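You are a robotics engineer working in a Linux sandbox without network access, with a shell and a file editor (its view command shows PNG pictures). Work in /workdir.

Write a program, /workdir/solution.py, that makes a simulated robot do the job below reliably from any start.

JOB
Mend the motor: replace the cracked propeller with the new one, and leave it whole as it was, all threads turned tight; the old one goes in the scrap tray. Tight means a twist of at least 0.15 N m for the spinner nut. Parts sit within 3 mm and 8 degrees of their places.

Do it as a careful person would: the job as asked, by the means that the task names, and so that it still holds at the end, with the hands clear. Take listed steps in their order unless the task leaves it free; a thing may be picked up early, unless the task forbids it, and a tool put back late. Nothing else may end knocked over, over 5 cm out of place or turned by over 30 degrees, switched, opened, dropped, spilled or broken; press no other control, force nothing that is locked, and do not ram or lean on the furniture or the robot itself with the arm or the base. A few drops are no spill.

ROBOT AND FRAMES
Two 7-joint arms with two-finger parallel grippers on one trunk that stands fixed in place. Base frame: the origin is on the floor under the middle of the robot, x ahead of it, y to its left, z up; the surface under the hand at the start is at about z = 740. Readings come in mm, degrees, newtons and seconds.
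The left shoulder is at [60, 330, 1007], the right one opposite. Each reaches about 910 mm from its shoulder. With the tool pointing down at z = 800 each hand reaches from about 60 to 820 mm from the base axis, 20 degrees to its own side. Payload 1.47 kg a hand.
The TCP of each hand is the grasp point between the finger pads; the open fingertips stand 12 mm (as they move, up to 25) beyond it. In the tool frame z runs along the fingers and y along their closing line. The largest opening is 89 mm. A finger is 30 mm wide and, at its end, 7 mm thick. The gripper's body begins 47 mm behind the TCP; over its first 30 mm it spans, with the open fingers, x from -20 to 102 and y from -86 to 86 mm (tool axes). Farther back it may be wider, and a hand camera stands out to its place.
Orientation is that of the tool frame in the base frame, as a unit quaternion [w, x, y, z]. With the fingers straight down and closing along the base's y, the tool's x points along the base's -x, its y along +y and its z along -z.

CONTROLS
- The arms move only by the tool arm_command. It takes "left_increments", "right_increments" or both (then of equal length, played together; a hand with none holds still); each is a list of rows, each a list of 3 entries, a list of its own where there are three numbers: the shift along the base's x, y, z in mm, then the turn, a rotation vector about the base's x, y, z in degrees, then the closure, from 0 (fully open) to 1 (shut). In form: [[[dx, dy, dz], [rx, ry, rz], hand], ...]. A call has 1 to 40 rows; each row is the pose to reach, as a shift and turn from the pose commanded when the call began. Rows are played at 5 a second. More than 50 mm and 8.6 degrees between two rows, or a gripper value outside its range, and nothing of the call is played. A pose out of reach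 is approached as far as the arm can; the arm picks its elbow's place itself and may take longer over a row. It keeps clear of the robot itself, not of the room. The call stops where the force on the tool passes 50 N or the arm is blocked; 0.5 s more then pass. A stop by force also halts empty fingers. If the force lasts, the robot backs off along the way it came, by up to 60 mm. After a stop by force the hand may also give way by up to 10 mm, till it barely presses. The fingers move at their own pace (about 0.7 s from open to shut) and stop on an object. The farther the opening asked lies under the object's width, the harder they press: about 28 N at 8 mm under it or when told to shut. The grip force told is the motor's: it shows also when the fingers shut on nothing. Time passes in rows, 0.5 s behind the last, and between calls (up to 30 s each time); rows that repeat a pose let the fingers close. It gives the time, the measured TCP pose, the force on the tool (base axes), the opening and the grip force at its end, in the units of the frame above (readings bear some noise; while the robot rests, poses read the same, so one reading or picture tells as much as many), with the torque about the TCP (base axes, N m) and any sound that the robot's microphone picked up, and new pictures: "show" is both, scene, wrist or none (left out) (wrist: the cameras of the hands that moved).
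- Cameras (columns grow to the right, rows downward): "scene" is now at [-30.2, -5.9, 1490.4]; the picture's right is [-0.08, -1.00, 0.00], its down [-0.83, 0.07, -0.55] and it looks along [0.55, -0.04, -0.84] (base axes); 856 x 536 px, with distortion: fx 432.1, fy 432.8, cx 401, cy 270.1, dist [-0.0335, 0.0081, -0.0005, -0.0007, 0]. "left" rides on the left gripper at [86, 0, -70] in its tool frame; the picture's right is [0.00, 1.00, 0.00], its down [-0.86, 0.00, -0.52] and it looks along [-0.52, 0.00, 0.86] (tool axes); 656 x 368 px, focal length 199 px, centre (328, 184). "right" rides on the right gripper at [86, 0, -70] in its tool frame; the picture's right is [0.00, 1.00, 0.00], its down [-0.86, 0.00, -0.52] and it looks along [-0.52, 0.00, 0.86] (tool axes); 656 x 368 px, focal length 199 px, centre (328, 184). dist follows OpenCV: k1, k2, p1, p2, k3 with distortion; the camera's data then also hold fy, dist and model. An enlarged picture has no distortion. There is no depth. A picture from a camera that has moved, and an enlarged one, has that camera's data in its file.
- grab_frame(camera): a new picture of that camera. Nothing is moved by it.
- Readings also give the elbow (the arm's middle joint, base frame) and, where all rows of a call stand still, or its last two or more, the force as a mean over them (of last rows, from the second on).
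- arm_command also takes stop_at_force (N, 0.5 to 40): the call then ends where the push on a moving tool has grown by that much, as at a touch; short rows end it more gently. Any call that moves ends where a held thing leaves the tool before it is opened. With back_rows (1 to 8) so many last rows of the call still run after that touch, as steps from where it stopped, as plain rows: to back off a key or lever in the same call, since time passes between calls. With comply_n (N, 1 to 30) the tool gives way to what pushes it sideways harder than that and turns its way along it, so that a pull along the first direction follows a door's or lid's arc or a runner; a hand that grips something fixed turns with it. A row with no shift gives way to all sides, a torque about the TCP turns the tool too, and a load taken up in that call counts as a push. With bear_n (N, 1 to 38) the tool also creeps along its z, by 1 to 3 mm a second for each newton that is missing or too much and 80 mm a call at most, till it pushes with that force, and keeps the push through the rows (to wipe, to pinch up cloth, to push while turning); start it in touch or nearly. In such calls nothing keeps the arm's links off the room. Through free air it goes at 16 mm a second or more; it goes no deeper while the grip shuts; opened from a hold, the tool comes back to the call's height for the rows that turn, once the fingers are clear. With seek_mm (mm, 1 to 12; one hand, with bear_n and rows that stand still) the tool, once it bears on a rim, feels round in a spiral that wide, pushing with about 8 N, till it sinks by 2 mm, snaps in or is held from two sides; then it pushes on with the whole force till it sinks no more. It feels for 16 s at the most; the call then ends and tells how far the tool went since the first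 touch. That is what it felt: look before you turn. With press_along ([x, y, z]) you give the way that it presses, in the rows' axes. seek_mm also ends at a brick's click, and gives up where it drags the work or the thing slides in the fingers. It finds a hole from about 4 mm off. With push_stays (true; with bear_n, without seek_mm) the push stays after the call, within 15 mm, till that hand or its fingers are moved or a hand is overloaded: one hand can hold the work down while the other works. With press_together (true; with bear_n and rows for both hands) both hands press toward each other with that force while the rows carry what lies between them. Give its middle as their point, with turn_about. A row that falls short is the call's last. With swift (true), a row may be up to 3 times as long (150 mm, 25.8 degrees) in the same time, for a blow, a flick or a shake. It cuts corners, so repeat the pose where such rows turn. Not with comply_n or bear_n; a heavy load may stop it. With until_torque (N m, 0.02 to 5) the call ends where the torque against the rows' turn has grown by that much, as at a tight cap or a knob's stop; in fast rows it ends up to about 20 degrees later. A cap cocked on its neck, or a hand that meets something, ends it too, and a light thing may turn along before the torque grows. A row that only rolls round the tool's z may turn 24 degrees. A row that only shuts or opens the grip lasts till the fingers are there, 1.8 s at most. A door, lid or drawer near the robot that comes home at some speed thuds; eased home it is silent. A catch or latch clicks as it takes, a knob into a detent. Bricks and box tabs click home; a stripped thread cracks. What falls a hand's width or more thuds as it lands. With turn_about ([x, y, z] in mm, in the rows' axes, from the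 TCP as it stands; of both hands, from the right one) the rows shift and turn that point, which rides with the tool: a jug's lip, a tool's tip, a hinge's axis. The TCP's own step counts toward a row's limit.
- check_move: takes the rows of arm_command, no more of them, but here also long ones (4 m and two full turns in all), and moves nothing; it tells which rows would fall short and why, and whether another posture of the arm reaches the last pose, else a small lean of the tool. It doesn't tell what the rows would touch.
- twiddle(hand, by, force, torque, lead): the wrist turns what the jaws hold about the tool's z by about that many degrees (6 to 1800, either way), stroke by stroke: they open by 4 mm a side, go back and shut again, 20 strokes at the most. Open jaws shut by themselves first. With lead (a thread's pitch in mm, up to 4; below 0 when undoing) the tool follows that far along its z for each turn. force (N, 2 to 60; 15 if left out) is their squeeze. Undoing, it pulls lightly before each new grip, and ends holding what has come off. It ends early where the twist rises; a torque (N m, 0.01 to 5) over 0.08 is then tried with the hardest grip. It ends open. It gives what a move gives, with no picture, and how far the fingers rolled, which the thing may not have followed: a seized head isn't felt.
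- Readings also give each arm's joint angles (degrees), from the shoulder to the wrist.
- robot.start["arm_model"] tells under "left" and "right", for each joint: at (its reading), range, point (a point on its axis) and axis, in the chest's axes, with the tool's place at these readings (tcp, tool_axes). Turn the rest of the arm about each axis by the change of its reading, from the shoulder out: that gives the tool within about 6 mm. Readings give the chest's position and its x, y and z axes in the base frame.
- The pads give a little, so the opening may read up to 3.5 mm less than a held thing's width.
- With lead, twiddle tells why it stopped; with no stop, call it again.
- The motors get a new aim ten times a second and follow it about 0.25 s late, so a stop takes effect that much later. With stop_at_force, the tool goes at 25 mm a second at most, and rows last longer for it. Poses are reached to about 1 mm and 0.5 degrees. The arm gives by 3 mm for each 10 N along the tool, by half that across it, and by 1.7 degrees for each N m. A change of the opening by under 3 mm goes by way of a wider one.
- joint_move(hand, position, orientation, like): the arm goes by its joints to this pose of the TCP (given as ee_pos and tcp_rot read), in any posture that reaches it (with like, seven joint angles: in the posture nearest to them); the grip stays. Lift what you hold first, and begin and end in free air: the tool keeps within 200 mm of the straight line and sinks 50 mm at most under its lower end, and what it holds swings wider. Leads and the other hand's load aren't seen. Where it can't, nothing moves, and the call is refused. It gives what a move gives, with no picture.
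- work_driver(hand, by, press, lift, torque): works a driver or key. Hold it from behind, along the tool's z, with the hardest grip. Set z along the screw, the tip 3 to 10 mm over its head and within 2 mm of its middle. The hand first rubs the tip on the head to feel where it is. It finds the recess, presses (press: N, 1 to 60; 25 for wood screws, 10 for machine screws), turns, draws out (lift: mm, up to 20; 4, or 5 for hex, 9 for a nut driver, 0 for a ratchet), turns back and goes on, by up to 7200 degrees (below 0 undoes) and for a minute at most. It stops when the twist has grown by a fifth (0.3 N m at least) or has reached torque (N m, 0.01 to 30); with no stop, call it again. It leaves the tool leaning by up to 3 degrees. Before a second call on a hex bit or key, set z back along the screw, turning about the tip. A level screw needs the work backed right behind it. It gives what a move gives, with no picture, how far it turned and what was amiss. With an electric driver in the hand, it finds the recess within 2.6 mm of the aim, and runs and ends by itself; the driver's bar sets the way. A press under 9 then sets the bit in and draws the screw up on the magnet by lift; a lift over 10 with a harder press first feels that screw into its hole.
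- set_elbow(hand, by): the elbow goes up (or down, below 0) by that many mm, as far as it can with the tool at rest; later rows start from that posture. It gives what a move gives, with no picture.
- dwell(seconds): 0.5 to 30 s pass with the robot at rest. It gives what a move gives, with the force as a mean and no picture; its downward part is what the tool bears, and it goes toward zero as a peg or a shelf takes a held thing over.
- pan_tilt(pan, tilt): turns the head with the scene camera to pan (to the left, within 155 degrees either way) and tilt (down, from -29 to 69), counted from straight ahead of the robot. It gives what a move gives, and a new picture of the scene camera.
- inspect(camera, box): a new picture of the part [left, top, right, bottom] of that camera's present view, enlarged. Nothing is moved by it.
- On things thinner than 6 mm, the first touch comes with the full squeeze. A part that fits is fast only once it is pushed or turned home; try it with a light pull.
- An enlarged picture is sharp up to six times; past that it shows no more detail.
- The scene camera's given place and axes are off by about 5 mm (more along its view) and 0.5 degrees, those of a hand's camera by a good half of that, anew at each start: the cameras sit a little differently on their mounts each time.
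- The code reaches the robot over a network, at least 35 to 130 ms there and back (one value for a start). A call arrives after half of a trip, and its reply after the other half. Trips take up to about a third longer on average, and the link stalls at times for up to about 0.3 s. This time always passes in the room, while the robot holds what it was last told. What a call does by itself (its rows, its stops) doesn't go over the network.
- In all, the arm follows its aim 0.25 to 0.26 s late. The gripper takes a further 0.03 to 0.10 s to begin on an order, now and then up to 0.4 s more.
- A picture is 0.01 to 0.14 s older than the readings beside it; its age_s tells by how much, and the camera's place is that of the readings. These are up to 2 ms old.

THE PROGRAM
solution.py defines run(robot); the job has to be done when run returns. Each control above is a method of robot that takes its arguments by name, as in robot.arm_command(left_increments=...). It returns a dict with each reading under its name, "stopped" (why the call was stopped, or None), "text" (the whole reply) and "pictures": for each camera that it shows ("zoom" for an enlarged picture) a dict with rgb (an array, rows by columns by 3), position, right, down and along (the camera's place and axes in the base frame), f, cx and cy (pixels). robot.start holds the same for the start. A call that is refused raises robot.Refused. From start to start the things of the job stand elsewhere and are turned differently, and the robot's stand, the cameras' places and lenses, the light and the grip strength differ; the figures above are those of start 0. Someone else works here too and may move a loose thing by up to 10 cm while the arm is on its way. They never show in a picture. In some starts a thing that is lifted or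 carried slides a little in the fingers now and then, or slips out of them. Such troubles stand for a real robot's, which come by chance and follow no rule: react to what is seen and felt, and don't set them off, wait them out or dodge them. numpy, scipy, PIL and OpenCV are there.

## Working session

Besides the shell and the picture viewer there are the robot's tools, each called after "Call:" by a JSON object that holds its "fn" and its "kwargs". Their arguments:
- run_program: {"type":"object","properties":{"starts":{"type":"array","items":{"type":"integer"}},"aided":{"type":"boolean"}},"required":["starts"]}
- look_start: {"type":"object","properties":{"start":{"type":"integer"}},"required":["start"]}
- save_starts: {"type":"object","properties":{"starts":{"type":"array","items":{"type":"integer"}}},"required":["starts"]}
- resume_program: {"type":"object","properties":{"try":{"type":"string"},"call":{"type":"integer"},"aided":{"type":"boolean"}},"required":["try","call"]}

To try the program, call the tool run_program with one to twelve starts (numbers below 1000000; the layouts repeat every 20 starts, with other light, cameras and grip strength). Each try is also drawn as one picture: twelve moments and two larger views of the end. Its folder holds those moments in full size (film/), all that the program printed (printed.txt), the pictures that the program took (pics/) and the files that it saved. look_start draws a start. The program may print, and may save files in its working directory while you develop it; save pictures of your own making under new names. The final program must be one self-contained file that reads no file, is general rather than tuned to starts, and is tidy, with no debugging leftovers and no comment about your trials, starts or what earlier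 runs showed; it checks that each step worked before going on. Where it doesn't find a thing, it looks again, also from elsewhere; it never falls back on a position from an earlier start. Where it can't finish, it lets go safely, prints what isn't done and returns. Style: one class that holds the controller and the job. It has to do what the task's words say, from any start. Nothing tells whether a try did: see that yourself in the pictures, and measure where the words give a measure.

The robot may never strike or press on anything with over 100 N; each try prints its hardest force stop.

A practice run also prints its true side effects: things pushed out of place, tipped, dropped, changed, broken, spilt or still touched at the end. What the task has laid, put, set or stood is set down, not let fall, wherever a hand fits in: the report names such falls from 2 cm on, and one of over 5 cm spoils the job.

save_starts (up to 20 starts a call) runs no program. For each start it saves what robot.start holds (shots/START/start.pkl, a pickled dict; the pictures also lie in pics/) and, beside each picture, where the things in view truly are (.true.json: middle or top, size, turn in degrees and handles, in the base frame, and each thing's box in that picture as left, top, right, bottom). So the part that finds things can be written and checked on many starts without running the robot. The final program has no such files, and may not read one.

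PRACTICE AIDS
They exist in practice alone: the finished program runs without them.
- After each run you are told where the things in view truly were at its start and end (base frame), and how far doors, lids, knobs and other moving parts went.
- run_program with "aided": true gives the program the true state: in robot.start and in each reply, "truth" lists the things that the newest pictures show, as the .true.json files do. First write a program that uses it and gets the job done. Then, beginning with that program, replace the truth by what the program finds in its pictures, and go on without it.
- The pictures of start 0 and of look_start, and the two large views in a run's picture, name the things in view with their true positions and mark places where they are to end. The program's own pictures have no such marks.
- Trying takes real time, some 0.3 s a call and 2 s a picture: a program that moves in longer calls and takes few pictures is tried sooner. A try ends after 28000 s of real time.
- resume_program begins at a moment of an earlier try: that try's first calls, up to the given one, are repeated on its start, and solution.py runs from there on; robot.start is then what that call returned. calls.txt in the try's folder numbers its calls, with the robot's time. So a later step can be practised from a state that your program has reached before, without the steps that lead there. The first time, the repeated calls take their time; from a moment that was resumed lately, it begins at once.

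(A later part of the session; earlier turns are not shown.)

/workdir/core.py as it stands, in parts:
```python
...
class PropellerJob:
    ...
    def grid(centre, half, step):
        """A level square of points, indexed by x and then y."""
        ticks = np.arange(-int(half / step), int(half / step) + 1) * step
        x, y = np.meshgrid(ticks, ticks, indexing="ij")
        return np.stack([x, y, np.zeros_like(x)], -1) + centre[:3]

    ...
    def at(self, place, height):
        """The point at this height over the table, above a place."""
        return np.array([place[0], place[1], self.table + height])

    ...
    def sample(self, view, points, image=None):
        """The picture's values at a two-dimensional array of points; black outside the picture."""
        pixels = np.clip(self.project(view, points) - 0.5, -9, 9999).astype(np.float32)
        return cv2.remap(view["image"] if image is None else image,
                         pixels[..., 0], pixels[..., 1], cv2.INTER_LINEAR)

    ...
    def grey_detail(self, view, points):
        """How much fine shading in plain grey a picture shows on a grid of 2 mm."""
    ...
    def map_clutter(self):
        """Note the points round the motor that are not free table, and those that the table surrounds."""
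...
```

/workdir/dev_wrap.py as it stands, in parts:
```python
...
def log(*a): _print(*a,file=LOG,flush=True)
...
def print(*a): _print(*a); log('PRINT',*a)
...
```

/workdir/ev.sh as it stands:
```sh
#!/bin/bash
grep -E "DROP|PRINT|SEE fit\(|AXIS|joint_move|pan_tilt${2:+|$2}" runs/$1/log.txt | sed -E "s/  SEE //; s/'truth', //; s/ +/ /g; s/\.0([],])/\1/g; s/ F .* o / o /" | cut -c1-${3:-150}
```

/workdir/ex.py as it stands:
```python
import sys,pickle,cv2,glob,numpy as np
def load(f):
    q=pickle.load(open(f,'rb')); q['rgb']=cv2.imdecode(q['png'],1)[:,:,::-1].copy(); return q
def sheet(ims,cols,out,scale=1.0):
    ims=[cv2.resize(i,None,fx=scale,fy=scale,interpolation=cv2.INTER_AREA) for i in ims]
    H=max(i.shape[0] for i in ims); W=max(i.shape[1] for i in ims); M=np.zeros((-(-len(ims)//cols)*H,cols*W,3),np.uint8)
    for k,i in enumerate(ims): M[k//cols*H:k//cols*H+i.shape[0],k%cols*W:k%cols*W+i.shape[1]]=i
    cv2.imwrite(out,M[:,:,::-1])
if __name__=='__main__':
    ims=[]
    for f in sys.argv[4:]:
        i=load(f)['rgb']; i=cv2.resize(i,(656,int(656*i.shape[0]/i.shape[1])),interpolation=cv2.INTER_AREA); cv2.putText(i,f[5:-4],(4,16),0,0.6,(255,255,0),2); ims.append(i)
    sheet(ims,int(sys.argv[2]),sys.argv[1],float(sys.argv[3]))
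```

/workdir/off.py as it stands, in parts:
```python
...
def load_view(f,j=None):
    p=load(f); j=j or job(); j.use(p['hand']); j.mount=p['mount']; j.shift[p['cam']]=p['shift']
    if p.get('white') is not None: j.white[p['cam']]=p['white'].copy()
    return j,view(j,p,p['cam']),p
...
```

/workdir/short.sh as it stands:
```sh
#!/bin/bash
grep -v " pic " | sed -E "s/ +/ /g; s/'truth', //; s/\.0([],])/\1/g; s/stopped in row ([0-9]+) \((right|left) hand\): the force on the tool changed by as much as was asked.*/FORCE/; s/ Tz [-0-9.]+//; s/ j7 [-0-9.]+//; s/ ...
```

Call:
{"fn": "run_program", "kwargs": {"starts": [220,222,223,224,225,227,228,230,236,239], "aided": true}}

```text
start 220: the program ran to its end; ended at 758 s after 250 calls; force stops 0; side effects: none; picture: runs/024_start220/film.png
truly, at the start (base frame, mm): new propeller middle [425.0, 166.0, 746.0], turned 122.0 degrees; spinner nut middle [465.0, -20.0, 822.0], turned -90.0 degrees; cracked propeller middle [465.0, -20.0, 800.0], turned -90.0 degrees; scrap top [435.0, -195.0, 744.0], turned -90.0 degrees; scrap tray middle [435.0, -195.0, 752.0], turned -90.0 degrees; plywood rib middle [480.0, -359.0, 763.0], turned -90.0 degrees; plywood rib middle [480.0, -385.0, 763.0], turned -90.0 degrees; gear cover middle [520.0, 335.0, 751.0], turned -90.0 degrees; servo wheel middle [435.0, 350.0, 745.0], turned -90.0 degrees; end rib middle [480.0, -411.0, 763.0], turned -90.0 degrees; plywood rib middle [480.0, -437.0, 763.0], turned -90.0 degrees; plywood rib middle [480.0, -463.0, 763.0], turned -90.0 degrees; plywood rib middle [480.0, -489.0, 763.0], turned -90.0 degrees; end rib middle [480.0, -515.0, 763.0], turned -90.0 degrees; leaflet middle [771.0, -78.0, 873.0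], turned -102.0 degrees; plywood rib middle [480.0, -541.0, 763.0], turned -90.0 degrees
truly, at the end (base frame, mm): new propeller middle [466.0, -20.0, 800.0], turned 90.0 degrees; spinner nut middle [465.0, -20.0, 822.0], turned -161.0 degrees; cracked propeller middle [435.0, -192.0, 750.0], turned -178.0 degrees; scrap top [435.0, -195.0, 744.0], turned -90.0 degrees; plywood rib middle [480.0, -541.0, 763.0], turned -90.0 degrees; end rib middle [480.0, -515.0, 763.0], turned -90.0 degrees; plywood rib middle [480.0, -489.0, 763.0], turned -90.0 degrees; plywood rib middle [480.0, -463.0, 763.0], turned -90.0 degrees; plywood rib middle [480.0, -437.0, 763.0], turned -90.0 degrees; end rib middle [480.0, -411.0, 763.0], turned -90.0 degrees; plywood rib middle [480.0, -385.0, 763.0], turned -90.0 degrees; plywood rib middle [480.0, -359.0, 763.0], turned -90.0 degrees; servo wheel middle [435.0, 350.0, 745.0], turned -90.0 degrees
Setback: the nut slipped out of the fingers
Setback: the nut slipped out of the fingers
Setback: the nut slipped out of the fingers
The motor is mended.

start 222: the program ran to its end; ended at 1007 s after 368 calls; force stops 0; side effects: none; picture: runs/024_start222/film.png
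truly, at the start (base frame, mm): new propeller middle [495.0, 246.0, 746.0], turned 21.0 degrees; spinner nut middle [465.0, 80.0, 822.0], turned -90.0 degrees; cracked propeller middle [465.0, 80.0, 800.0], turned -90.0 degrees; scrap top [435.0, -95.0, 744.0], turned -90.0 degrees; scrap tray middle [435.0, -95.0, 752.0], turned -90.0 degrees; plywood rib middle [480.0, -259.0, 763.0], turned -90.0 degrees; plywood rib middle [480.0, -285.0, 763.0], turned -90.0 degrees; servo wheel middle [435.0, 450.0, 745.0], turned -90.0 degrees; end rib middle [480.0, -311.0, 763.0], turned -90.0 degrees; gear cover middle [520.0, 435.0, 751.0], turned -90.0 degrees; plywood rib middle [480.0, -337.0, 763.0], turned -90.0 degrees; plywood rib middle [480.0, -363.0, 763.0], turned -90.0 degrees; plywood rib middle [480.0, -389.0, 763.0], turned -90.0 degrees; end rib middle [480.0, -415.0, 763.0], turned -90.0 degrees
truly, at the end (base frame, mm): new propeller middle [465.0, 80.0, 800.0], turned 90.0 degrees; spinner nut middle [465.0, 80.0, 822.0], turned -87.0 degrees; cracked propeller middle [437.0, -96.0, 750.0], turned 173.0 degrees; scrap top [435.0, -95.0, 744.0], turned -90.0 degrees; plywood rib middle [480.0, -441.0, 763.0], turned -90.0 degrees; servo wheel middle [435.0, 450.0, 745.0], turned -90.0 degrees; end rib middle [480.0, -415.0, 763.0], turned -90.0 degrees; plywood rib middle [480.0, -389.0, 763.0], turned -90.0 degrees; gear cover middle [520.0, 435.0, 751.0], turned -90.0 degrees; plywood rib middle [480.0, -363.0, 763.0], turned -90.0 degrees; plywood rib middle [480.0, -337.0, 763.0], turned -90.0 degrees
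Setback: the nut slipped out of the fingers
Setback: the nut slipped out of the fingers
Setback: the nut slipped out of the fingers
Setback: the nut slipped out of the fingers
Setback: the nut slipped out of the fingers
Setback: the nut slipped out of the fingers
The motor is mended.

start 223: the program ran to its end; ended at 732 s after 230 calls; force stops 0; side effects: none; picture: runs/024_start223/film.png
truly, at the start (base frame, mm): new propeller middle [636.0, 132.0, 746.0], turned -94.0 degrees; spinner nut middle [515.0, -20.0, 822.0], turned -90.0 degrees; cracked propeller middle [515.0, -20.0, 800.0], turned -90.0 degrees; scrap top [485.0, -195.0, 744.0], turned -90.0 degrees; scrap tray middle [485.0, -195.0, 752.0], turned -90.0 degrees; plywood rib middle [530.0, -359.0, 763.0], turned -90.0 degrees; plywood rib middle [530.0, -385.0, 763.0], turned -90.0 degrees; end rib middle [530.0, -411.0, 763.0], turned -90.0 degrees; plywood rib middle [530.0, -437.0, 763.0], turned -90.0 degrees; servo wheel middle [485.0, 350.0, 745.0], turned -90.0 degrees; leaflet middle [805.0, -131.0, 873.0], turned -88.0 degrees; plywood rib middle [530.0, -463.0, 763.0], turned -90.0 degrees
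truly, at the end (base frame, mm): new propeller middle [515.0, -20.0, 800.0], turned -91.0 degrees; spinner nut middle [515.0, -20.0, 822.0], turned -128.0 degrees; cracked propeller middle [485.0, -195.0, 750.0], turned 173.0 degrees; scrap top [485.0, -195.0, 744.0], turned -90.0 degrees; plywood rib middle [530.0, -541.0, 763.0], turned -90.0 degrees; end rib middle [530.0, -515.0, 763.0], turned -90.0 degrees; plywood rib middle [530.0, -489.0, 763.0], turned -90.0 degrees; plywood rib middle [530.0, -463.0, 763.0], turned -90.0 degrees; plywood rib middle [530.0, -437.0, 763.0], turned -90.0 degrees; end rib middle [530.0, -411.0, 763.0], turned -90.0 degrees; plywood rib middle [530.0, -385.0, 763.0], turned -90.0 degrees
Setback: the nut slipped out of the fingers
Setback: the nut slipped out of the fingers
The motor is mended.

start 224: the program ran to its end; ended at 744 s after 239 calls; force stops 0; side effects: none; picture: runs/024_start224/film.png
truly, at the start (base frame, mm): new propeller middle [538.0, 166.0, 746.0], turned 159.0 degrees; spinner nut middle [515.0, -70.0, 822.0], turned -90.0 degrees; cracked propeller middle [515.0, -70.0, 800.0], turned -90.0 degrees; scrap top [485.0, -245.0, 744.0], turned -90.0 degrees; servo wheel middle [485.0, 300.0, 745.0], turned -90.0 degrees; gear cover middle [570.0, 285.0, 751.0], turned -90.0 degrees; scrap tray middle [485.0, -245.0, 752.0], turned -90.0 degrees; plywood rib middle [530.0, -409.0, 763.0], turned -90.0 degrees; plywood rib middle [530.0, -435.0, 763.0], turned -90.0 degrees; end rib middle [530.0, -461.0, 763.0], turned -90.0 degrees; plywood rib middle [530.0, -487.0, 763.0], turned -90.0 degrees; leaflet middle [750.0, -131.0, 873.0], turned -98.0 degrees
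truly, at the end (base frame, mm): new propeller middle [515.0, -69.0, 800.0], turned 90.0 degrees; spinner nut middle [515.0, -70.0, 822.0], turned 59.0 degrees; cracked propeller middle [484.0, -242.0, 750.0], turned 178.0 degrees; scrap top [485.0, -245.0, 744.0], turned -90.0 degrees; plywood rib middle [530.0, -591.0, 763.0], turned -90.0 degrees; end rib middle [530.0, -565.0, 763.0], turned -90.0 degrees; plywood rib middle [530.0, -539.0, 763.0], turned -90.0 degrees; plywood rib middle [530.0, -513.0, 763.0], turned -90.0 degrees; plywood rib middle [530.0, -487.0, 763.0], turned -90.0 degrees; end rib middle [530.0, -461.0, 763.0], turned -90.0 degrees; plywood rib middle [530.0, -435.0, 763.0], turned -90.0 degrees; plywood rib middle [530.0, -409.0, 763.0], turned -90.0 degrees
Setback: the nut slipped out of the fingers
Setback: the nut slipped out of the fingers
Setback: the nut slipped out of the fingers
The motor is mended.

start 225: the program ran to its end; ended at 781 s after 260 calls; force stops 0; side effects: none; picture: runs/024_start225/film.png
truly, at the start (base frame, mm): new propeller middle [368.0, 100.0, 746.0], turned 1.0 degrees; spinner nut middle [465.0, -20.0, 822.0], turned -90.0 degrees; cracked propeller middle [465.0, -20.0, 800.0], turned -90.0 degrees; scrap top [435.0, -195.0, 744.0], turned -90.0 degrees; scrap tray middle [435.0, -195.0, 752.0], turned -90.0 degrees; servo wheel middle [435.0, 350.0, 745.0], turned -90.0 degrees; gear cover middle [520.0, 335.0, 751.0], turned -90.0 degrees; plywood rib middle [480.0, -359.0, 763.0], turned -90.0 degrees; plywood rib middle [480.0, -385.0, 763.0], turned -90.0 degrees; end rib middle [480.0, -411.0, 763.0], turned -90.0 degrees; plywood rib middle [480.0, -437.0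, 763.0], turned -90.0 degrees; plywood rib middle [480.0, -463.0, 763.0], turned -90.0 degrees; leaflet middle [744.0, -52.0, 873.0], turned -106.0 degrees; plywood rib middle [480.0, -489.0, 763.0], turned -90.0 degrees; end rib middle [480.0, -515.0, 763.0], turned -90.0 degrees; leaflet middle [714.0, 470.0, 873.0], turned -90.0 degrees
truly, at the end (base frame, mm): new propeller middle [465.0, -20.0, 800.0], turned -90.0 degrees; spinner nut middle [465.0, -20.0, 822.0], turned 61.0 degrees; cracked propeller middle [433.0, -194.0, 750.0], turned 178.0 degrees; scrap top [435.0, -195.0, 744.0], turned -90.0 degrees; plywood rib middle [480.0, -541.0, 763.0], turned -90.0 degrees; end rib middle [480.0, -515.0, 763.0], turned -90.0 degrees; plywood rib middle [480.0, -489.0, 763.0], turned -90.0 degrees; plywood rib middle [480.0, -463.0, 763.0], turned -90.0 degrees; plywood rib middle [480.0, -437.0, 763.0], turned -90.0 degrees; end rib middle [480.0, -411.0, 763.0], turned -90.0 degrees; plywood rib middle [480.0, -385.0, 763.0], turned -90.0 degrees; plywood rib middle [480.0, -359.0, 763.0], turned -90.0 degrees; servo wheel middle [435.0, 350.0, 745.0], turned -90.0 degrees
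Setback: the nut slipped out of the fingers
Setback: the nut slipped out of the fingers
Setback: the nut slipped out of the fingers
The motor is mended.

start 227: the program ran to its end; ended at 2317 s after 1028 calls; force stops 0; side effects: none; picture: runs/024_start227/film.png
truly, at the start (base frame, mm): new propeller middle [483.0, -37.0, 746.0], turned -86.0 degrees; spinner nut middle [415.0, -20.0, 822.0], turned -90.0 degrees; cracked propeller middle [415.0, -20.0, 800.0], turned -90.0 degrees; scrap top [385.0, -195.0, 744.0], turned -90.0 degrees; scrap tray middle [385.0, -195.0, 752.0], turned -90.0 degrees; plywood rib middle [430.0, -359.0, 763.0], turned -90.0 degrees; plywood rib middle [430.0, -385.0, 763.0], turned -90.0 degrees; leaflet middle [623.0, -69.0, 873.0], turned -91.0 degrees; end rib middle [430.0, -411.0, 763.0], turned -90.0 degrees; plywood rib middle [430.0, -437.0, 763.0], turned -90.0 degrees; plywood rib middle [430.0, -463.0, 763.0], turned -90.0 degrees; gear cover middle [470.0, 335.0, 751.0], turned -90.0 degrees; servo wheel middle [385.0, 350.0, 745.0], turned -90.0 degrees; plywood rib middle [430.0, -489.0, 763.0], turned -90.0 degrees; end rib middle [430.0, -515.0, 763.0], turned -90.0 degrees; plywood rib middle [430.0, -541.0, 763.0], turned -90.0 degrees
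truly, at the end (base frame, mm): new propeller middle [414.0, -20.0, 800.0], turned -90.0 degrees; spinner nut middle [449.0, -116.0, 752.0], turned -64.0 degrees; cracked propeller middle [388.0, -167.0, 750.0], turned -177.0 degrees; scrap top [385.0, -170.0, 744.0], turned -99.0 degrees; plywood rib middle [430.0, -541.0, 763.0], turned -90.0 degrees; end rib middle [430.0, -515.0, 763.0], turned -90.0 degrees; plywood rib middle [430.0, -489.0, 763.0], turned -90.0 degrees; plywood rib middle [430.0, -463.0, 763.0], turned -90.0 degrees; plywood rib middle [430.0, -437.0, 763.0], turned -90.0 degrees; end rib middle [430.0, -411.0, 763.0], turned -90.0 degrees; plywood rib middle [430.0, -385.0, 763.0], turned -90.0 degrees; plywood rib middle [430.0, -359.0, 763.0], turned -90.0 degrees; servo wheel middle [385.0, 350.0, 745.0], turned -90.0 degrees; leaflet middle [664.0, 470.0, 873.0], turned -90.0 degrees
Setback: the nut slipped out of the fingers
Setback: the nut slipped out of the fingers
Setback: the nut slipped out of the fingers
Setback: the nut could not be picked up
Setback: the nut could not be picked up
Setback: the nut could not be picked up
Setback: the nut could not be picked up
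Setback: the nut is not found
Setback: the nut is not found
Setback: the nut is not found
Not done: screwing the nut on tight

start 228: the program ran to its end; ended at 1532 s after 572 calls; force stops 0; side effects: none; picture: runs/024_start228/film.png
truly, at the start (base frame, mm): new propeller middle [561.0, 36.0, 746.0], turned 53.0 degrees; spinner nut middle [465.0, 30.0, 822.0], turned -90.0 degrees; cracked propeller middle [465.0, 30.0, 800.0], turned -90.0 degrees; scrap top [435.0, -145.0, 744.0], turned -90.0 degrees; scrap tray middle [435.0, -145.0, 752.0], turned -90.0 degrees; plywood rib middle [480.0, -309.0, 763.0], turned -90.0 degrees; plywood rib middle [480.0, -335.0, 763.0], turned -90.0 degrees; end rib middle [480.0, -361.0, 763.0], turned -90.0 degrees; plywood rib middle [480.0, -387.0, 763.0], turned -90.0 degrees; plywood rib middle [480.0, -413.0, 763.0], turned -90.0 degrees; servo wheel middle [435.0, 400.0, 745.0], turned -90.0 degrees; gear cover middle [520.0, 385.0, 751.0], turned -90.0 degrees
truly, at the end (base frame, mm): new propeller middle [465.0, 30.0, 800.0], turned 90.0 degrees; spinner nut middle [465.0, 30.0, 822.0], turned -44.0 degrees; cracked propeller middle [430.0, -141.0, 750.0], turned 178.0 degrees; scrap top [435.0, -145.0, 744.0], turned -90.0 degrees; plywood rib middle [480.0, -491.0, 763.0], turned -90.0 degrees; end rib middle [480.0, -465.0, 763.0], turned -90.0 degrees; plywood rib middle [480.0, -439.0, 763.0], turned -90.0 degrees; plywood rib middle [480.0, -413.0, 763.0], turned -90.0 degrees; servo wheel middle [435.0, 400.0, 745.0], turned -90.0 degrees; plywood rib middle [480.0, -387.0, 763.0], turned -90.0 degrees; end rib middle [480.0, -361.0, 763.0], turned -90.0 degrees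; plywood rib middle [480.0, -335.0, 763.0], turned -90.0 degrees; gear cover middle [520.0, 385.0, 751.0], turned -90.0 degrees
Setback: the nut slipped out of the fingers
Setback: the nut slipped out of the fingers
Setback: not found: nut
Setback: not found: nut
The motor is mended.

start 230: the program ran to its end; ended at 560 s after 144 calls; force stops 0; side effects: none; picture: runs/024_start230/film.png
truly, at the start (base frame, mm): new propeller middle [323.0, 150.0, 746.0], turned -149.0 degrees; spinner nut middle [415.0, -20.0, 822.0], turned -90.0 degrees; cracked propeller middle [415.0, -20.0, 800.0], turned -90.0 degrees; scrap top [385.0, -195.0, 744.0], turned -90.0 degrees; scrap tray middle [385.0, -195.0, 752.0], turned -90.0 degrees; plywood rib middle [430.0, -359.0, 763.0], turned -90.0 degrees; gear cover middle [470.0, 335.0, 751.0], turned -90.0 degrees; plywood rib middle [430.0, -385.0, 763.0], turned -90.0 degrees; servo wheel middle [385.0, 350.0, 745.0], turned -90.0 degrees; end rib middle [430.0, -411.0, 763.0], turned -90.0 degrees; plywood rib middle [430.0, -437.0, 763.0], turned -90.0 degrees; plywood rib middle [430.0, -463.0, 763.0], turned -90.0 degrees; plywood rib middle [430.0, -489.0, 763.0], turned -90.0 degrees; leaflet middle [727.0, -14.0, 873.0], turned -78.0 degrees; end rib middle [430.0, -515.0, 763.0], turned -90.0 degrees; leaflet middle [664.0, 470.0, 873.0], turned -90.0 degrees
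truly, at the end (base frame, mm): new propeller middle [415.0, -19.0, 800.0], turned -90.0 degrees; spinner nut middle [415.0, -20.0, 822.0], turned -120.0 degrees; cracked propeller middle [391.0, -197.0, 750.0], turned 178.0 degrees; scrap top [385.0, -195.0, 744.0], turned -90.0 degrees; plywood rib middle [430.0, -541.0, 763.0], turned -90.0 degrees; end rib middle [430.0, -515.0, 763.0], turned -90.0 degrees; plywood rib middle [430.0, -489.0, 763.0], turned -90.0 degrees; plywood rib middle [430.0, -463.0, 763.0], turned -90.0 degrees; plywood rib middle [430.0, -437.0, 763.0], turned -90.0 degrees; end rib middle [430.0, -411.0, 763.0], turned -90.0 degrees; plywood rib middle [430.0, -385.0, 763.0], turned -90.0 degrees; plywood rib middle [430.0, -359.0, 763.0], turned -90.0 degrees; servo wheel middle [385.0, 350.0, 745.0], turned -90.0 degrees; leaflet middle [664.0, 470.0, 873.0], turned -90.0 degrees
The motor is mended.

start 236: the program ran to its end; ended at 1029 s after 420 calls; force stops 0; side effects: none; picture: runs/024_start236/film.png
truly, at the start (base frame, mm): new propeller middle [304.0, 197.0, 746.0], turned -161.0 degrees; spinner nut middle [415.0, 30.0, 822.0], turned -90.0 degrees; cracked propeller middle [415.0, 30.0, 800.0], turned -90.0 degrees; scrap top [323.0, 17.0, 744.0], turned 177.0 degrees; leaflet middle [576.0, -15.0, 873.0], turned -90.0 degrees; plywood rib middle [430.0, -309.0, 763.0], turned -90.0 degrees; plywood rib middle [430.0, -335.0, 763.0], turned -90.0 degrees; end rib middle [430.0, -361.0, 763.0], turned -90.0 degrees; scrap tray middle [323.0, 17.0, 752.0], turned 177.0 degrees; plywood rib middle [430.0, -387.0, 763.0], turned -90.0 degrees; plywood rib middle [430.0, -413.0, 763.0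], turned -90.0 degrees; plywood rib middle [430.0, -439.0, 763.0], turned -90.0 degrees; gear cover middle [470.0, 385.0, 751.0], turned -90.0 degrees; servo wheel middle [385.0, 400.0, 745.0], turned -90.0 degrees; end rib middle [430.0, -465.0, 763.0], turned -90.0 degrees; plywood rib middle [430.0, -491.0, 763.0], turned -90.0 degrees
truly, at the end (base frame, mm): new propeller middle [304.0, 197.0, 746.0], turned -161.0 degrees; spinner nut middle [394.0, 137.0, 752.0], turned -101.0 degrees; cracked propeller middle [415.0, 30.0, 800.0], turned -90.0 degrees; scrap top [318.0, 20.0, 744.0], turned 172.0 degrees; plywood rib middle [430.0, -491.0, 763.0], turned -90.0 degrees; end rib middle [430.0, -465.0, 763.0], turned -90.0 degrees; plywood rib middle [430.0, -439.0, 763.0], turned -90.0 degrees; plywood rib middle [430.0, -413.0, 763.0], turned -90.0 degrees; plywood rib middle [430.0, -387.0, 763.0], turned -90.0 degrees; servo wheel middle [385.0, 400.0, 745.0], turned -90.0 degrees; end rib middle [430.0, -361.0, 763.0], turned -90.0 degrees; gear cover middle [470.0, 385.0, 751.0], turned -90.0 degrees; plywood rib middle [430.0, -335.0, 763.0], turned -90.0 degrees; leaflet middle [663.0, 520.0, 873.0], turned -90.0 degrees; plywood rib middle [430.0, -309.0, 763.0], turned -90.0 degrees
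Setback: the nut slipped out of the fingers
Setback: the nut slipped out of the fingers
Setback: the nut could not be picked up
Setback: the nut could not be picked up
Setback: the nut could not be picked up
Setback: the nut could not be picked up
Setback: the nut could not be picked up
Setback: the nut could not be picked up
Not done: taking the nut off; scrapping the cracked propeller; fitting the new propeller; screwing the nut on tight

start 239: the program ran to its end; ended at 719 s after 222 calls; force stops 0; side effects: none; picture: runs/024_start239/film.png
truly, at the start (base frame, mm): new propeller middle [456.0, 158.0, 746.0], turned -143.0 degrees; spinner nut middle [565.0, 30.0, 822.0], turned -90.0 degrees; cracked propeller middle [565.0, 30.0, 800.0], turned -90.0 degrees; scrap top [535.0, -145.0, 744.0], turned -90.0 degrees; scrap tray middle [535.0, -145.0, 752.0], turned -90.0 degrees; plywood rib middle [580.0, -309.0, 763.0], turned -90.0 degrees; plywood rib middle [580.0, -335.0, 763.0], turned -90.0 degrees; end rib middle [580.0, -361.0, 763.0], turned -90.0 degrees; plywood rib middle [580.0, -387.0, 763.0], turned -90.0 degrees
truly, at the end (base frame, mm): new propeller middle [565.0, 31.0, 800.0], turned -91.0 degrees; spinner nut middle [565.0, 30.0, 822.0], turned -151.0 degrees; cracked propeller middle [535.0, -142.0, 750.0], turned -177.0 degrees; scrap top [535.0, -145.0, 744.0], turned -90.0 degrees; plywood rib middle [580.0, -491.0, 763.0], turned -90.0 degrees; end rib middle [580.0, -465.0, 763.0], turned -90.0 degrees; plywood rib middle [580.0, -439.0, 763.0], turned -90.0 degrees
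Setback: the nut slipped out of the fingers
Setback: the nut slipped out of the fingers
Setback: the nut slipped out of the fingers
The motor is mended.
```

```bash
cd /workdir; for r in runs/024_*; do echo == ${r#runs/} ; ./ev.sh ${r#runs/} | grep -v "nut None" | awk '/^DROP/{print; f=1; next} /^PRINT Setback: the nut slipped/{if(!f){print "natural"; f=1}; next} /^fit/{if(f){sub(/.*\) nut/,"  ->"); print; f=0}}' | cut -c1-100; done; grep -l leant runs/024*/log.txt
```

```text
== 024_start220
DROP nut [397.8 -18.9 864.1] axis [465. -20.]
  -> [364.05 -20.15 752. 51. 104. ] 0.32 ([363, -22, 751], -98, 112) ERR [1.1 1.9 1. ] -31.0
DROP nut [362.7 18.2 794.3] axis [465. -20.]
  -> [362.45 -29.05 755.3 0. 0. ] 0.35 ([362, -29, 755], 94, 0) ERR [ 0.4 -0.1 0.3] 86.0
DROP nut [365.1 -20.4 795.2] axis [465. -20.]
  -> [364.1 -22.15 755.3 0. 0. ] 0.32 ([365, -21, 755], 148, 0) ERR [-0.9 -1.1 0.3] 32.0
== 024_start222
DROP nut [426.6 80.5 864.5] axis [465. 80.]
  -> [276.4 151.74 752.1 3. 104. ] 0.14 ([275, 152, 752], -102, 106) ERR [ 1.4 -0.3 0.1] -75.0
natural
  -> [352.45 83.5 755.4 0. 0. ] 0.36 ([353, 82, 755], 11, 0) ERR [-0.6 1.5 0.4] -11.0
natural
  -> [386.5 79.8 755.4 0. 0. ] 0.42 ([386, 78, 755], 12, 0) ERR [0.5 1.8 0.4] -12.0
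natural
  -> [389.9 74.35 755.4 0. 0. ] 0.40 ([389, 75, 755], 52, 0) ERR [ 0.9 -0.7 0.4] -52.0
DROP nut [365.8 79.3 795.1] axis [465. 80.]
  -> [366.8 80.8 755.4 0. 0. ] 0.42 ([366, 80, 755], 54, 0) ERR [0.8 0.8 0.4] -54.0
DROP nut [365. 79.9 795.1] axis [465. 80.]
  -> [385.5 83.4 755.4 0. 0. ] 0.43 ([385, 82, 755], 94, 0) ERR [0.5 1.4 0.4] 86.0
== 024_start223
DROP nut [431.8 -19.6 795.2] axis [515. -20.]
  -> [430.05 -17.85 755.3 0. 0. ] 0.41 ([429, -18, 755], 45, 0) ERR [1.1 0.1 0.3] -45.0
DROP nut [416.1 -19.8 795.3] axis [515. -20.]
  -> [416.6 -18.3 755.3 0. 0. ] 0.40 ([417, -19, 755], 122, 0) ERR [-0.4 0.7 0.3] 58.0
== 024_start224
natural
  -> [413.3 -68.35 755.3 0. 0. ] 0.38 ([414, -69, 755], -59, 0) ERR [-0.7 0.7 0.3] 59.0
DROP nut [443.3 -69.2 841.2] axis [515. -70.]
  -> [445.55 -63.45 755.3 0. 0. ] 0.43 ([445, -64, 755], 53, 0) ERR [0.6 0.5 0.3] -53.0
DROP nut [514.2 -69.7 867.3] axis [515. -70.]
== 024_start225
DROP nut [430.9 -20.5 864.8] axis [464. -19.]
  -> [311.9 80.5 752. 339. 104. ] 0.18 ([312, 81, 752], 63, 101) ERR [-0.1 -0.5 0. ] -84.0
DROP nut [302.6 84.2 862.8] axis [464. -19.]
  -> [305.6 -43.8 752. 24. 104. ] 0.10 ([305, -45, 752], 129, 106) ERR [0.6 1.2 0. ] 75.0
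DROP nut [325. -51.4 792.7] axis [464. -19.]
  -> [ 377.25 -108.15 755.3 0. 0. ] 0.39 ([378, -108, 755], 5, 0) ERR [-0.8 -0.2 0.3] -5.0
== 024_start227
DROP nut [331.5 -19.4 795. ] axis [415. -20.]
  -> [328.25 -26.15 755.5 0. 0. ] 0.39 ([328, -26, 755], 53, 0) ERR [ 0.2 -0.1 0.5] -53.0
DROP nut [328.9 -25. 795.1] axis [415. -20.]
  -> [347.65 -24.5 755.5 0. 0. ] 0.43 ([347, -24, 755], -13, 0) ERR [ 0.6 -0.5 0.5] 13.0
DROP nut [354.4 -19.6 863.6] axis [415. -20.]
  -> [ 451.4 -127.35 752.2 348. 104. ] 0.19 ([450, -126, 751], -43, 112) ERR [ 1.4 -1.3 1.2] 31.0
== 024_start228
DROP nut [386.2 30.5 817.9] axis [464. 30.]
  -> [304.7 -23.75 752. 33. 104. ] 0.27 ([304, -25, 751], -114, 112) ERR [0.7 1.2 1. ] -33.0
DROP nut [414.1 29.4 863.9] axis [464. 30.]
  -> [238.98 -36.52 755.3 0. 0. ] 0.37 ([240, -36, 755], -172, 0) ERR [-1. -0.5 0.3] -8.0
== 024_start230
== 024_start236
DROP nut [414.7 197. 863.8] axis [415. 30.]
  -> [412.2 143. 752.1 258. 104. ] 0.11 ([412, 143, 752], -14, 101) ERR [0.2 0. 0.1] -88.0
DROP nut [415.5 193.9 864.7] axis [415. 30.]
  -> [393.5 137.4 752.1 165. 104. ] 0.27 ([394, 137, 752], -101, 101) ERR [-0.5 0.4 0.1] 86.0
== 024_start239
DROP nut [505.2 29.7 863.7] axis [565. 30.]
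  -> [496.45 29.2 755.3 0. 0. ] 0.42 ([495, 29, 755], -47, 0) ERR [1.4 0.2 0.3] 47.0
DROP nut [496.6 28.1 840.1] axis [565. 30.]
  -> [480.1 26.1 755.3 0. 0. ] 0.40 ([479, 26, 755], -55, 0) ERR [1.1 0.1 0.3] 55.0
DROP nut [465.3 30. 795.1] axis [565. 30.]
  -> [487.3 29.5 755.3 0. 0. ] 0.35 ([486, 31, 755], -128, 0) ERR [ 1.3 -1.5 0.3] -52.0
```

```bash
cd /workdir; n=$(grep -n "DROP" runs/024_start236/log.txt | tail -1 | cut -d: -f1); tail -n +$n runs/024_start236/log.txt | ./short.sh 170 | head -48
```

```text
DROP nut [415.5 193.9 864.7] axis [415. 30.]
PRINT Setback: the nut slipped out of the fingers
#76 mv l 314.8 [415.5 193.9 864.7] y77.9 [-0.2 -0.1] F [-0.2, 0.2, 0.2] o 39.9 0.0 
#77 mv l 315.6 [417.2 192.8 884.5] y77.9 [-0.4 -0.1] F [-0.6, -0.3, 0.9] o 39.9 0.1 
#78 mv l 317.6 [ 415. 194.9 1110.3] y77.8 [-0.1 0.1] F [0.8, 0.2, -0.1] o 39.9 0.0 
#79 joint_move l 319.3 [ 329. 581.1 1109.9] y129.9 [-0. 0.4] F [0.2, -0.2, -0.7] o 39.9 0.1 
#80 mv l 324.1 [418.6 28.7 967.3] y90.2 [ 0.1 -0.1] F [0.8, -0.1, -0.1] o 0.0 17.6 
#81 mv l 326.6 [416.4 30.8 884.4] y90.2 [ 0.1 -0.1] F [-0.4, 0.7, 0.6] o 0.0 16.7 
#82 mv l 327.7 [415.9 29.9 878.7] y90.2 [ 0.1 -0.2] F [-0.6, 0.4, 0.6] o 0.0 16.9 
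#83 mv l 328.7 [414.9 29.3 878.5] y90.2 [ 0.1 -0.2] F [0.5, -0.3, -0.3] o 0.0 17.4 
#84 mv l 329.7 [415.7 29.9 878.6] y90.2 [ 0.1 -0.1] F [-0.4, -0.5, 0.1] o 0.0 17.1 
#85 mv l 330.7 [415.8 29.9 879.7] y90.2 [ 0.1 -0.1] F [0, -0.4, -0.2] o 0.0 17.2 
#86 mv l 331.7 [414.9 29.4 878.4] y90.2 [ 0.1 -0.1] F [0.4, 0, 0.2] o 0.0 16.9 
#87 mv {sf: 3} l 337.5 [413.7 29.7 854.1] y90.2 [ 0.1 -0.2] F [0.1, 0.4, 0.7] o 0.0 17.2 
#88 mv l 338.4 [413. 27.8 886.1] y90.2 [-0.2 0. ] F [-0.2, -0.8, -0.3] o 0.0 16.7 
#89 mv l 340.0 [416.7 31.1 965. ] y90.2 [-0.2 0. ] F [-0.4, 0.3, -0.6] o 0.0 17.0 
#90 mv l 341.6 [414.2 195.5 964.3] y120.1 [-0.3 -0. ] F [0.3, 0.7, 0.9] o 43.7 0.0 
#91 mv l 343.4 [414.7 193.3 884.5] y120.1 [-0.3 -0.2] F [0.2, 0.9, -0.2] o 43.7 0.0 
 SEE fit(l lie 0.53 kn [0.77] at [400. 142.]) nut [393.5 137.4 752.1 165. 104. ] 0.27 ([394, 137, 752], -101, 101) ERR [-0.5 0.4 0.1] 86.0
#94 mv l 348.0 [413.4 192.9 965.3] y120.1 [-0.3 -0. ] F [-0.1, -0.5, 0.1] o 43.7 0.0 
#95 mv l 349.2 [393.3 138.3 965.8] y138.3 [-0.2 -0.1] F [-0.4, 0.3, 0] o 43.7 0.2 
#96 mv l 351.0 [392.4 137.9 884.1] y138.2 [-0.1 -0.1] F [-0.2, 0.5, 0.9] o 43.7 0.1 
 SEE fit(l lie 0.41 kn [0.73] at [398. 143.]) nut [394.5 139.4 752.1 159. 104. ] 0.25 ([394, 137, 752], -101, 101) ERR [0.5 2.4 0.1] 80.0
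#99 mv l 356.0 [395.9 138.5 886.1] y158.9 [0.1 0.1] F [0.4, -0.1, 0.4] o 37.4 0.1 
#100 mv l 357.0 [395.9 138.5 886.1] y158.9 [0.1 0.1] F [0.1, -0.1, 0.4] o 37.4 0.0 
#101 mv {sf: 5} l 363.0 [397.2 138.7 789.2] y158.9 [0.2 0.2] F [0, -0.4, 1.8] o 37.4 0.0 ["FORCE
#102 mv l 364.2 [393.8 137.5 882.8] y159.0 [-0.1 0.1] F [0.2, 0.8, 0] o 37.4 0.1 
#103 mv l 365.0 [394.1 137.3 883. ] y159.0 [-0.2 -0.2] F [1.2, -1.5, -0.8] o 37.4 0.0 
#104 mv l 367.0 [393. 138.7 883.4] y134.1 [-0.3 0. ] F [-0.1, -0.7, -0.7] o 43.7 0.0 
 SEE fit(l lie 0.41 kn [0.74] at [394. 141.]) nut [393.75 138.15 752.1 165. 104. ] 0.22 ([394, 137, 752], -101, 101) ERR [-0.2 1.2 0.1] 86.0
#107 mv l 371.2 [394.8 139.3 965.7] y134.2 [-0.4 0.1] F [0.2, -0.3, -0.7] o 43.7 0.0 
#108 mv l 372.6 [396. 137.6 965.8] y164.8 [-0.3 -0. ] F [0.1, -0.4, -0.3] o 37.7 0.1 
#109 mv l 374.4 [395.2 138.8 887.5] y164.7 [-0.3 -0. ] F [-0.2, 0.5, 0.1] o 37.7 0.1 
#110 mv l 375.4 [395.2 138.8 887.5] y165.2 [ 0. -0.3] F [-0.1, -0.4, 0.4] o 37.7 0.0 
#111 mv {sf: 5} l 381.2 [395.3 138.5 789.3] y165.3 [ 0.1 -0.5] F [-0.5, 0.3, 2.5] o 37.7 0.1 ["FORCE
#112 mv l 382.5 [393.5 137.5 883.9] y165.2 [ 0. -0.1] F [0.5, 0.3, 0.3] o 37.7 0.0 
#113 mv l 384.5 [393.4 137.3 884.2] y136.5 [0.2 0.2] F [0.4, 0.1, 0.6] o 43.4 0.0 
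 SEE fit(l lie 0.41 kn [0.71] at [398. 144.]) nut [393.5 137.15 752.1 165. 104. ] 0.24 ([394, 137, 752], -101, 101) ERR [-0.5 0.2 0.1] 86.0
#116 mv l 389.4 [395.1 136.4 884.3] y164.9 [-0.2 0.4] F [0.3, -0.1, -0.2] o 37.6 0.0 
#117 mv l 390.4 [395. 137.4 884. ] y164.9 [-0.2 0.4] F [-0.1, 0.7, 0.6] o 37.6 0.0 
#118 mv {sf: 5} l 396.2 [394.6 137.9 789.3] y164.9 [ 0.2 -0.1] F [-0.4, -0.7, 1.7] o 37.6 0.0 ["FORCE
#119 mv l 397.6 [394.1 137.1 884.7] y164.9 [-0.1 0.1] F [0.7, -0.5, 0.5] o 37.6 0.1 
#120 mv l 399.6 [393.7 136.4 884.1] y138.6 [-0.2 0.2] F [0.2, 0.1, -0.4] o 43.6 0.1 
 SEE fit(l lie 0.41 kn [0.74] at [396. 143.]) nut [394.5 138.65 752.1 159. 104. ] 0.23 ([394, 137, 752], -101, 101) ERR [0.5 1.7 0.1] 80.0
#123 mv l 404.2 [395.6 138. 885. ] y159.1 [-0.2 0.2] F [-0.7, 1.1, 0.5] o 37.6 0.0 
#124 mv l 405.1 [395.6 138. 885. ] y159.1 [-0.2 0.2] F [0.3, 0.7, 0.3] o 37.6 0.1 
#125 mv {sf: 5} l 411.0 [396.2 137.8 789.3] y159.1 [-0.1 0.1] F [0.2, 0.7, 1.6] o 37.6 0.5 ["FORCE
#126 mv l 412.4 [394.7 136.5 885.5] y158.9 [-0.4 0.2] F [-0.4, -0.2, 0.3] o 37.6 0.2 
```

```bash
cd /workdir; n=$(grep -n "DROP" runs/024_start228/log.txt | tail -1 | cut -d: -f1); tail -n +$n runs/024_start228/log.txt | grep -E "SEE|PRINT|joint_move|pan_tilt" | sed -E "s/  SEE //; s/'truth', //; s/ +/ /g; s/\.0([],])/\1/g; s/ F .* o / o /" | cut -c1-100 | awk '!/nut None/ || /at \[ ?2[0-9][0-9]\. /' | head -40; grep -A22 "twiddle.*-900" runs/024_start230/log.txt | ./short.sh 150 | sed -n '3,14p'
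```

```text
PRINT Setback: the nut slipped out of the fingers
#191 joint_move l 534.0 [ 330.3 579.4 1109.8] y130.1 [-0. 0.1] o 39.8 0.2 j7 -92.0 
match new propeller [464.48 31.73 799.8 92. ] 0.84 ([465, 30, 800], 90, 0) ERR [-0.5 1.7 -0.2] 2.0
fit new propeller [464.35 30.35 799. 90.35] 0.84 ([465, 30, 800], 90, 0) ERR [-0.6 0.4 -1. ] 0.3
fit(l lie 0.14 kn [] at [238. 167.]) nut None 0.07 ([240, -36, 755], -172, 0) 
fit(l lie 0.15 kn [] at [230. 213.]) nut None 0.08 ([240, -36, 755], -172, 0) 
fit(l lie 0.35 kn [] at [ 264. -144.]) nut None 0.34 ([240, -36, 755], -172, 0) 
fit(l lie 0.24 kn [0.88] at [264. -34.]) nut [238.98 -36.52 755.3 0. 0. ] 0.37 ([240, -36, 755], -17
fit(l lie 0.23 kn [] at [229. -95.]) nut None 0.12 ([240, -36, 755], -172, 0) 
fit(l lie 0.22 kn [] at [ 235. -159.]) nut None 0.20 ([240, -36, 755], -172, 0) 
fit(l lie 0.21 kn [-0.59] at [227. -1.]) nut None 0.23 ([240, -36, 755], -172, 0) 
fit(l lie 0.36 kn [-0.35, -0.23] at [227. 53.]) nut None 0.27 ([240, -36, 755], -172, 0) 
fit(l lie 0.32 kn [] at [229. 93.]) nut None 0.34 ([240, -36, 755], -172, 0) 
fit(l lie 0.34 kn [] at [297. 31.]) nut None 0.43 ([240, -36, 755], -172, 0) 
fit(l lie 0.24 kn [] at [229. -87.]) nut None 0.27 ([240, -36, 755], -172, 0) 
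fit(l lie 0.20 kn [-0.32] at [ 235. -163.]) nut None 0.28 ([240, -36, 755], -172, 0) 
fit(l lie 0.22 kn [0.27, -0.19] at [229. -37.]) nut None 0.34 ([240, -36, 755], -172, 0) 
fit(l lie 0.21 kn [-0.72] at [227. 17.]) nut None 0.24 ([240, -36, 755], -172, 0) 
fit(l lie 0.22 kn [] at [229. 105.]) nut None 0.19 ([240, -36, 755], -172, 0) 
fit(l lie 0.36 kn [] at [292. 190.]) nut None 0.34 ([240, -36, 755], -172, 0) 
fit(l lie 0.35 kn [] at [ 264. -146.]) nut None 0.34 ([240, -36, 755], -172, 0) 
#290 joint_move l 765.9 [ 329.6 579.6 1109.3] y129.9 [-0.1 -0. ] o 88.5 0.1 j7 -92.0 
fit(s lie 0.22 kn [-0.61] at [246. -32.]) nut None 0.47 ([240, -36, 755], -172, 0) 
#295 pan_tilt {'pan': 0, 'tilt': 55} l 775.3 [ 329.9 579.5 1109.5] y129.9 [-0.1 -0. ] o 88.5 0.0 j7 
fit(s lie 0.21 kn [] at [244. -34.]) nut None 0.46 ([240, -36, 755], -172, 0) 
fit(s lie 0.20 kn [] at [242. 112.]) nut None 0.05 ([240, -36, 755], -172, 0) 
#304 pan_tilt {'pan': 25, 'tilt': 55} l 792.3 [ 329.8 579.5 1109.5] y129.9 [-0.1 -0. ] o 88.5 0.1 j7
fit(s lie 0.20 kn [] at [240. -34.]) nut None 0.44 ([240, -36, 755], -172, 0) 
fit(s lie 0.20 kn [] at [240. 368.]) nut None 0.20 ([240, -36, 755], -172, 0) 
fit(s lie 0.15 kn [] at [222. 420.]) nut None 0.12 ([240, -36, 755], -172, 0) 
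#314 pan_tilt {'pan': -25, 'tilt': 55} l 814.0 [ 329.8 579.5 1109.5] y129.9 [-0.1 -0. ] o 88.5 0.0 j
fit(s lie 0.20 kn [] at [248. -32.]) nut None 0.44 ([240, -36, 755], -172, 0) 
fit(s lie 0.21 kn [] at [246. 92.]) nut None 0.02 ([240, -36, 755], -172, 0) 
fit(s lie 0.21 kn [] at [ 234. -350.]) nut None 0.21 ([240, -36, 755], -172, 0) 
PRINT Setback: not found: nut
#326 joint_move l 835.2 [ 329.8 579.5 1109.5] y129.9 [-0.1 -0. ] o 88.5 0.1 j7 -91.9 
match new propeller [464.48 31.73 799.8 92. ] 0.84 ([465, 30, 800], 90, 0) ERR [-0.5 1.7 -0.2] 2.0
fit new propeller [464.23 30.22 799.16 90.34] 0.84 ([465, 30, 800], 90, 0) ERR [-0.8 0.2 -0.8] 0.3
fit(l lie 0.22 kn [] at [229. -95.]) nut None 0.16 ([240, -36, 755], -172, 0) 
fit(l lie 0.21 kn [] at [ 235. -157.]) nut None 0.14 ([240, -36, 755], -172, 0) 
#35 mv r 135.7 [414.8 -20.6 834.7] y-199.8 [0.2 0. ] F [0.1, -0.3, 0.6] o 38.0 0.1 
#36 twiddle {'by': -900, 'force': 25, 'torque': 0.5, 'lead': -1.0} r 200.1 [415. -19.5 838.1] y-20.3 [-0.5 -0.1] F [-0.4, -0.6, -0.1] o 38.0 0.1 ['fin
#37 mv r 204.6 [415. -20.4 838.3] y-176.4 [-0.1 -0.1] F [0.3, 0, -0.4] o 38.0 0.1 
#38 mv r 206.2 [414.5 -19.8 838.2] y-199.9 [-0.1 -0.1] F [-0.5, -0.7, -1.3] o 38.0 0.1 
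#39 twiddle {'by': -900, 'force': 25, 'torque': 0.5, 'lead': -1.0} r 229.7 [415.5 -19.7 845. ] y60.3 [-0.3 0.2] F [0.2, -0.3, 0.3] o 25.1 28.1 ['finge
#40 mv r 232.7 [314.9 -19.5 792.7] y60.3 [-0.3 0.2] F [-1.1, 0.7, -0.1] o 25.1 28.2 
#41 mv r 237.1 [315.2 -19.5 793.4] y-89.7 [ 0.3 -0. ] F [0.3, -0.4, 0.2] o 25.1 27.4 
#42 mv r 238.1 [316.1 -19.7 794.4] y-89.5 [ 0.2 -0. ] F [0.8, 0.2, -0.6] o 25.1 27.7 
#43 mv {sf: 3} r 241.8 [315.2 -20. 767.4] y-89.9 [-0.2 0.1] F [-0.4, 0.3, 0.6] o 25.1 28.2 ["FORCE
#44 mv r 243.5 [315.2 -20. 767.4] y-89.9 [-0.2 0.1] F [-0.3, -1.1, -0.1] o 38.7 0.0 
#45 mv r 244.9 [315.5 -19.3 883.3] y-90.0 [-0.1 0.2] F [1, -0.3, -0.5] o 38.7 0.1 
STEP scrap_old_propeller
```

```bash
cd /workdir; L=runs/024_start228/log.txt; grep -B1 -E "fit\(s lie 0.2[12] kn.* at \[24[46]\. -3" $L | grep pic | head -2; n=$(grep -n "kn \[0.88\] at \[264" $L | head -1 | cut -d: -f1); tail -n +$((n-1)) $L | head -12 | cut -c1-150; grep -E "fit\(.*nut \[" $L | tail -5 | cut -c1-140
```

```text
  pic 112 scene (537, 856) 4787.4
  pic 116 scene (537, 856) 4684.3
  pic 73 left (368, 656) 1464.3
  SEE fit(l lie 0.24 kn [0.88] at [264. -34.]) nut [238.98 -36.52 755.3    0.     0.  ] 0.37 ('truth', [240.0, -36.0, 755.0], -172.0, 0) ERR [-1.  -0.
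#244 mv  l 659.7 [284.4 -22.6 964.4] y114.1 [-0.3 -0. ] F [-0.7, 0.1, -0.1] Tz -0.01 o 44.2 0.0 j7 -15.3 
#245 mv  l 661.3 [239.3 -36.3 965. ] y74.8 [0.2 0. ] F [0.3, -0.5, -0.4] Tz 0.0 o 44.2 0.0 j7 -49.4 
#246 mv  l 663.1 [238.6 -36.9 885.4] y74.9 [0.2 0. ] F [-0.4, -0.8, 0.2] Tz 0.01 o 44.2 0.0 j7 -45.7 
  pic 74 left (368, 656) 199.0
  pic 75 left (368, 656) 732.1
  SEE fit(l lie 0.23 kn [] at [229. -95.]) nut None 0.12 ('truth', [240.0, -36.0, 755.0], -172.0, 0) 
  pic 76 left (368, 656) 938.6
  SEE fit(l lie 0.22 kn [] at [ 235. -159.]) nut None 0.20 ('truth', [240.0, -36.0, 755.0], -172.0, 0) 
  pic 77 left (368, 656) 1144.0
  SEE fit(l lie 0.21 kn [-0.59] at [227.  -1.]) nut None 0.23 ('truth', [240.0, -36.0, 755.0], -172.0, 0) 
  SEE fit(l lie 0.24 kn [0.83] at [264. -34.]) nut [238.98 -36.77 755.3    0.     0.  ] 0.36 ('truth', [240.0, -36.0, 755.0], -172.0, 0) ERR
  SEE fit(l lie 0.23 kn [0.49] at [229. -37.]) nut [239.73 -36.02 755.3    0.     0.  ] 0.34 ('truth', [240.0, -36.0, 755.0], -172.0, 0) ERR
  SEE fit(l lie 0.24 kn [0.89] at [264. -34.]) nut [238.98 -36.52 755.3    0.     0.  ] 0.37 ('truth', [240.0, -36.0, 755.0], -172.0, 0) ERR
  SEE fit(l lie 0.23 kn [0.52] at [239. -31.]) nut [238.98 -35.77 755.3    0.     0.  ] 0.37 ('truth', [240.0, -36.0, 755.0], -172.0, 0) ERR
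  SEE fit( lie 0.32 kn [0.64] at [239. -36.]) nut [239.23 -35.27 755.3    0.     0.  ] 0.43 ('truth', [240.0, -36.0, 755.0], -172.0, 0) ERR 
```

```bash
cd /workdir; R=runs/024_start228; python3 ex.py tmp/a.png 2 1.0 $R/d074* $R/d112* $R/d111* $R/d001*; cat > m12.py <<'E'
from off import *
R='runs/024_start228'
j,bg,p=load_view(glob.glob(R+'/d001*')[0])
L=[l for l in open(R+'/log.txt') if l.startswith('AXIS')][0]; print(L)
sh=np.array(re.findall(r'\[([^\]]*)\]',L)[-1].split(),float); bg['position']=bg['position']-sh
j.background=bg; j.axis=np.array([464.4,30,748]); j.blade_yaw=90; j.map_clutter()
_,v,p=load_view(glob.glob(R+'/d074*')[0],j)
c=np.array([239,-36,0]); pts=j.grid(j.at(c,8),130,2)
k=j.grey_detail(bg,pts); d=j.grey_detail(v,pts); kn=ndimage.maximum_filter(k,9); news=d-np.maximum(kn,0)
g=(j.ground.query(pts[...,:2])[0]<15)
f=lambda a: np.dstack([np.clip(a*2000+60,0,255)]*3).astype(np.uint8)
ims=[np.clip(j.sample(bg,pts)*150,0,255).astype(np.uint8),np.clip(j.sample(v,pts)*150,0,255).astype(np.uint8),f(k),f(d),f(news),f(g*0.05)]
sheet([cv2.resize(i[::-1,::-1].copy(),None,fx=3,fy=3,interpolation=0) for i in ims],3,'tmp/b.png')
E
python3 m12.py
```

```text
AXIS left [464.48  30.23 748.22] 90.088145504275 740.0201640538494 [-0.49 -1.28  0.33  0.37  0.1  -0.14] [-0.53  0.25  0.36] [-1.14  4.32  0.  ]
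```

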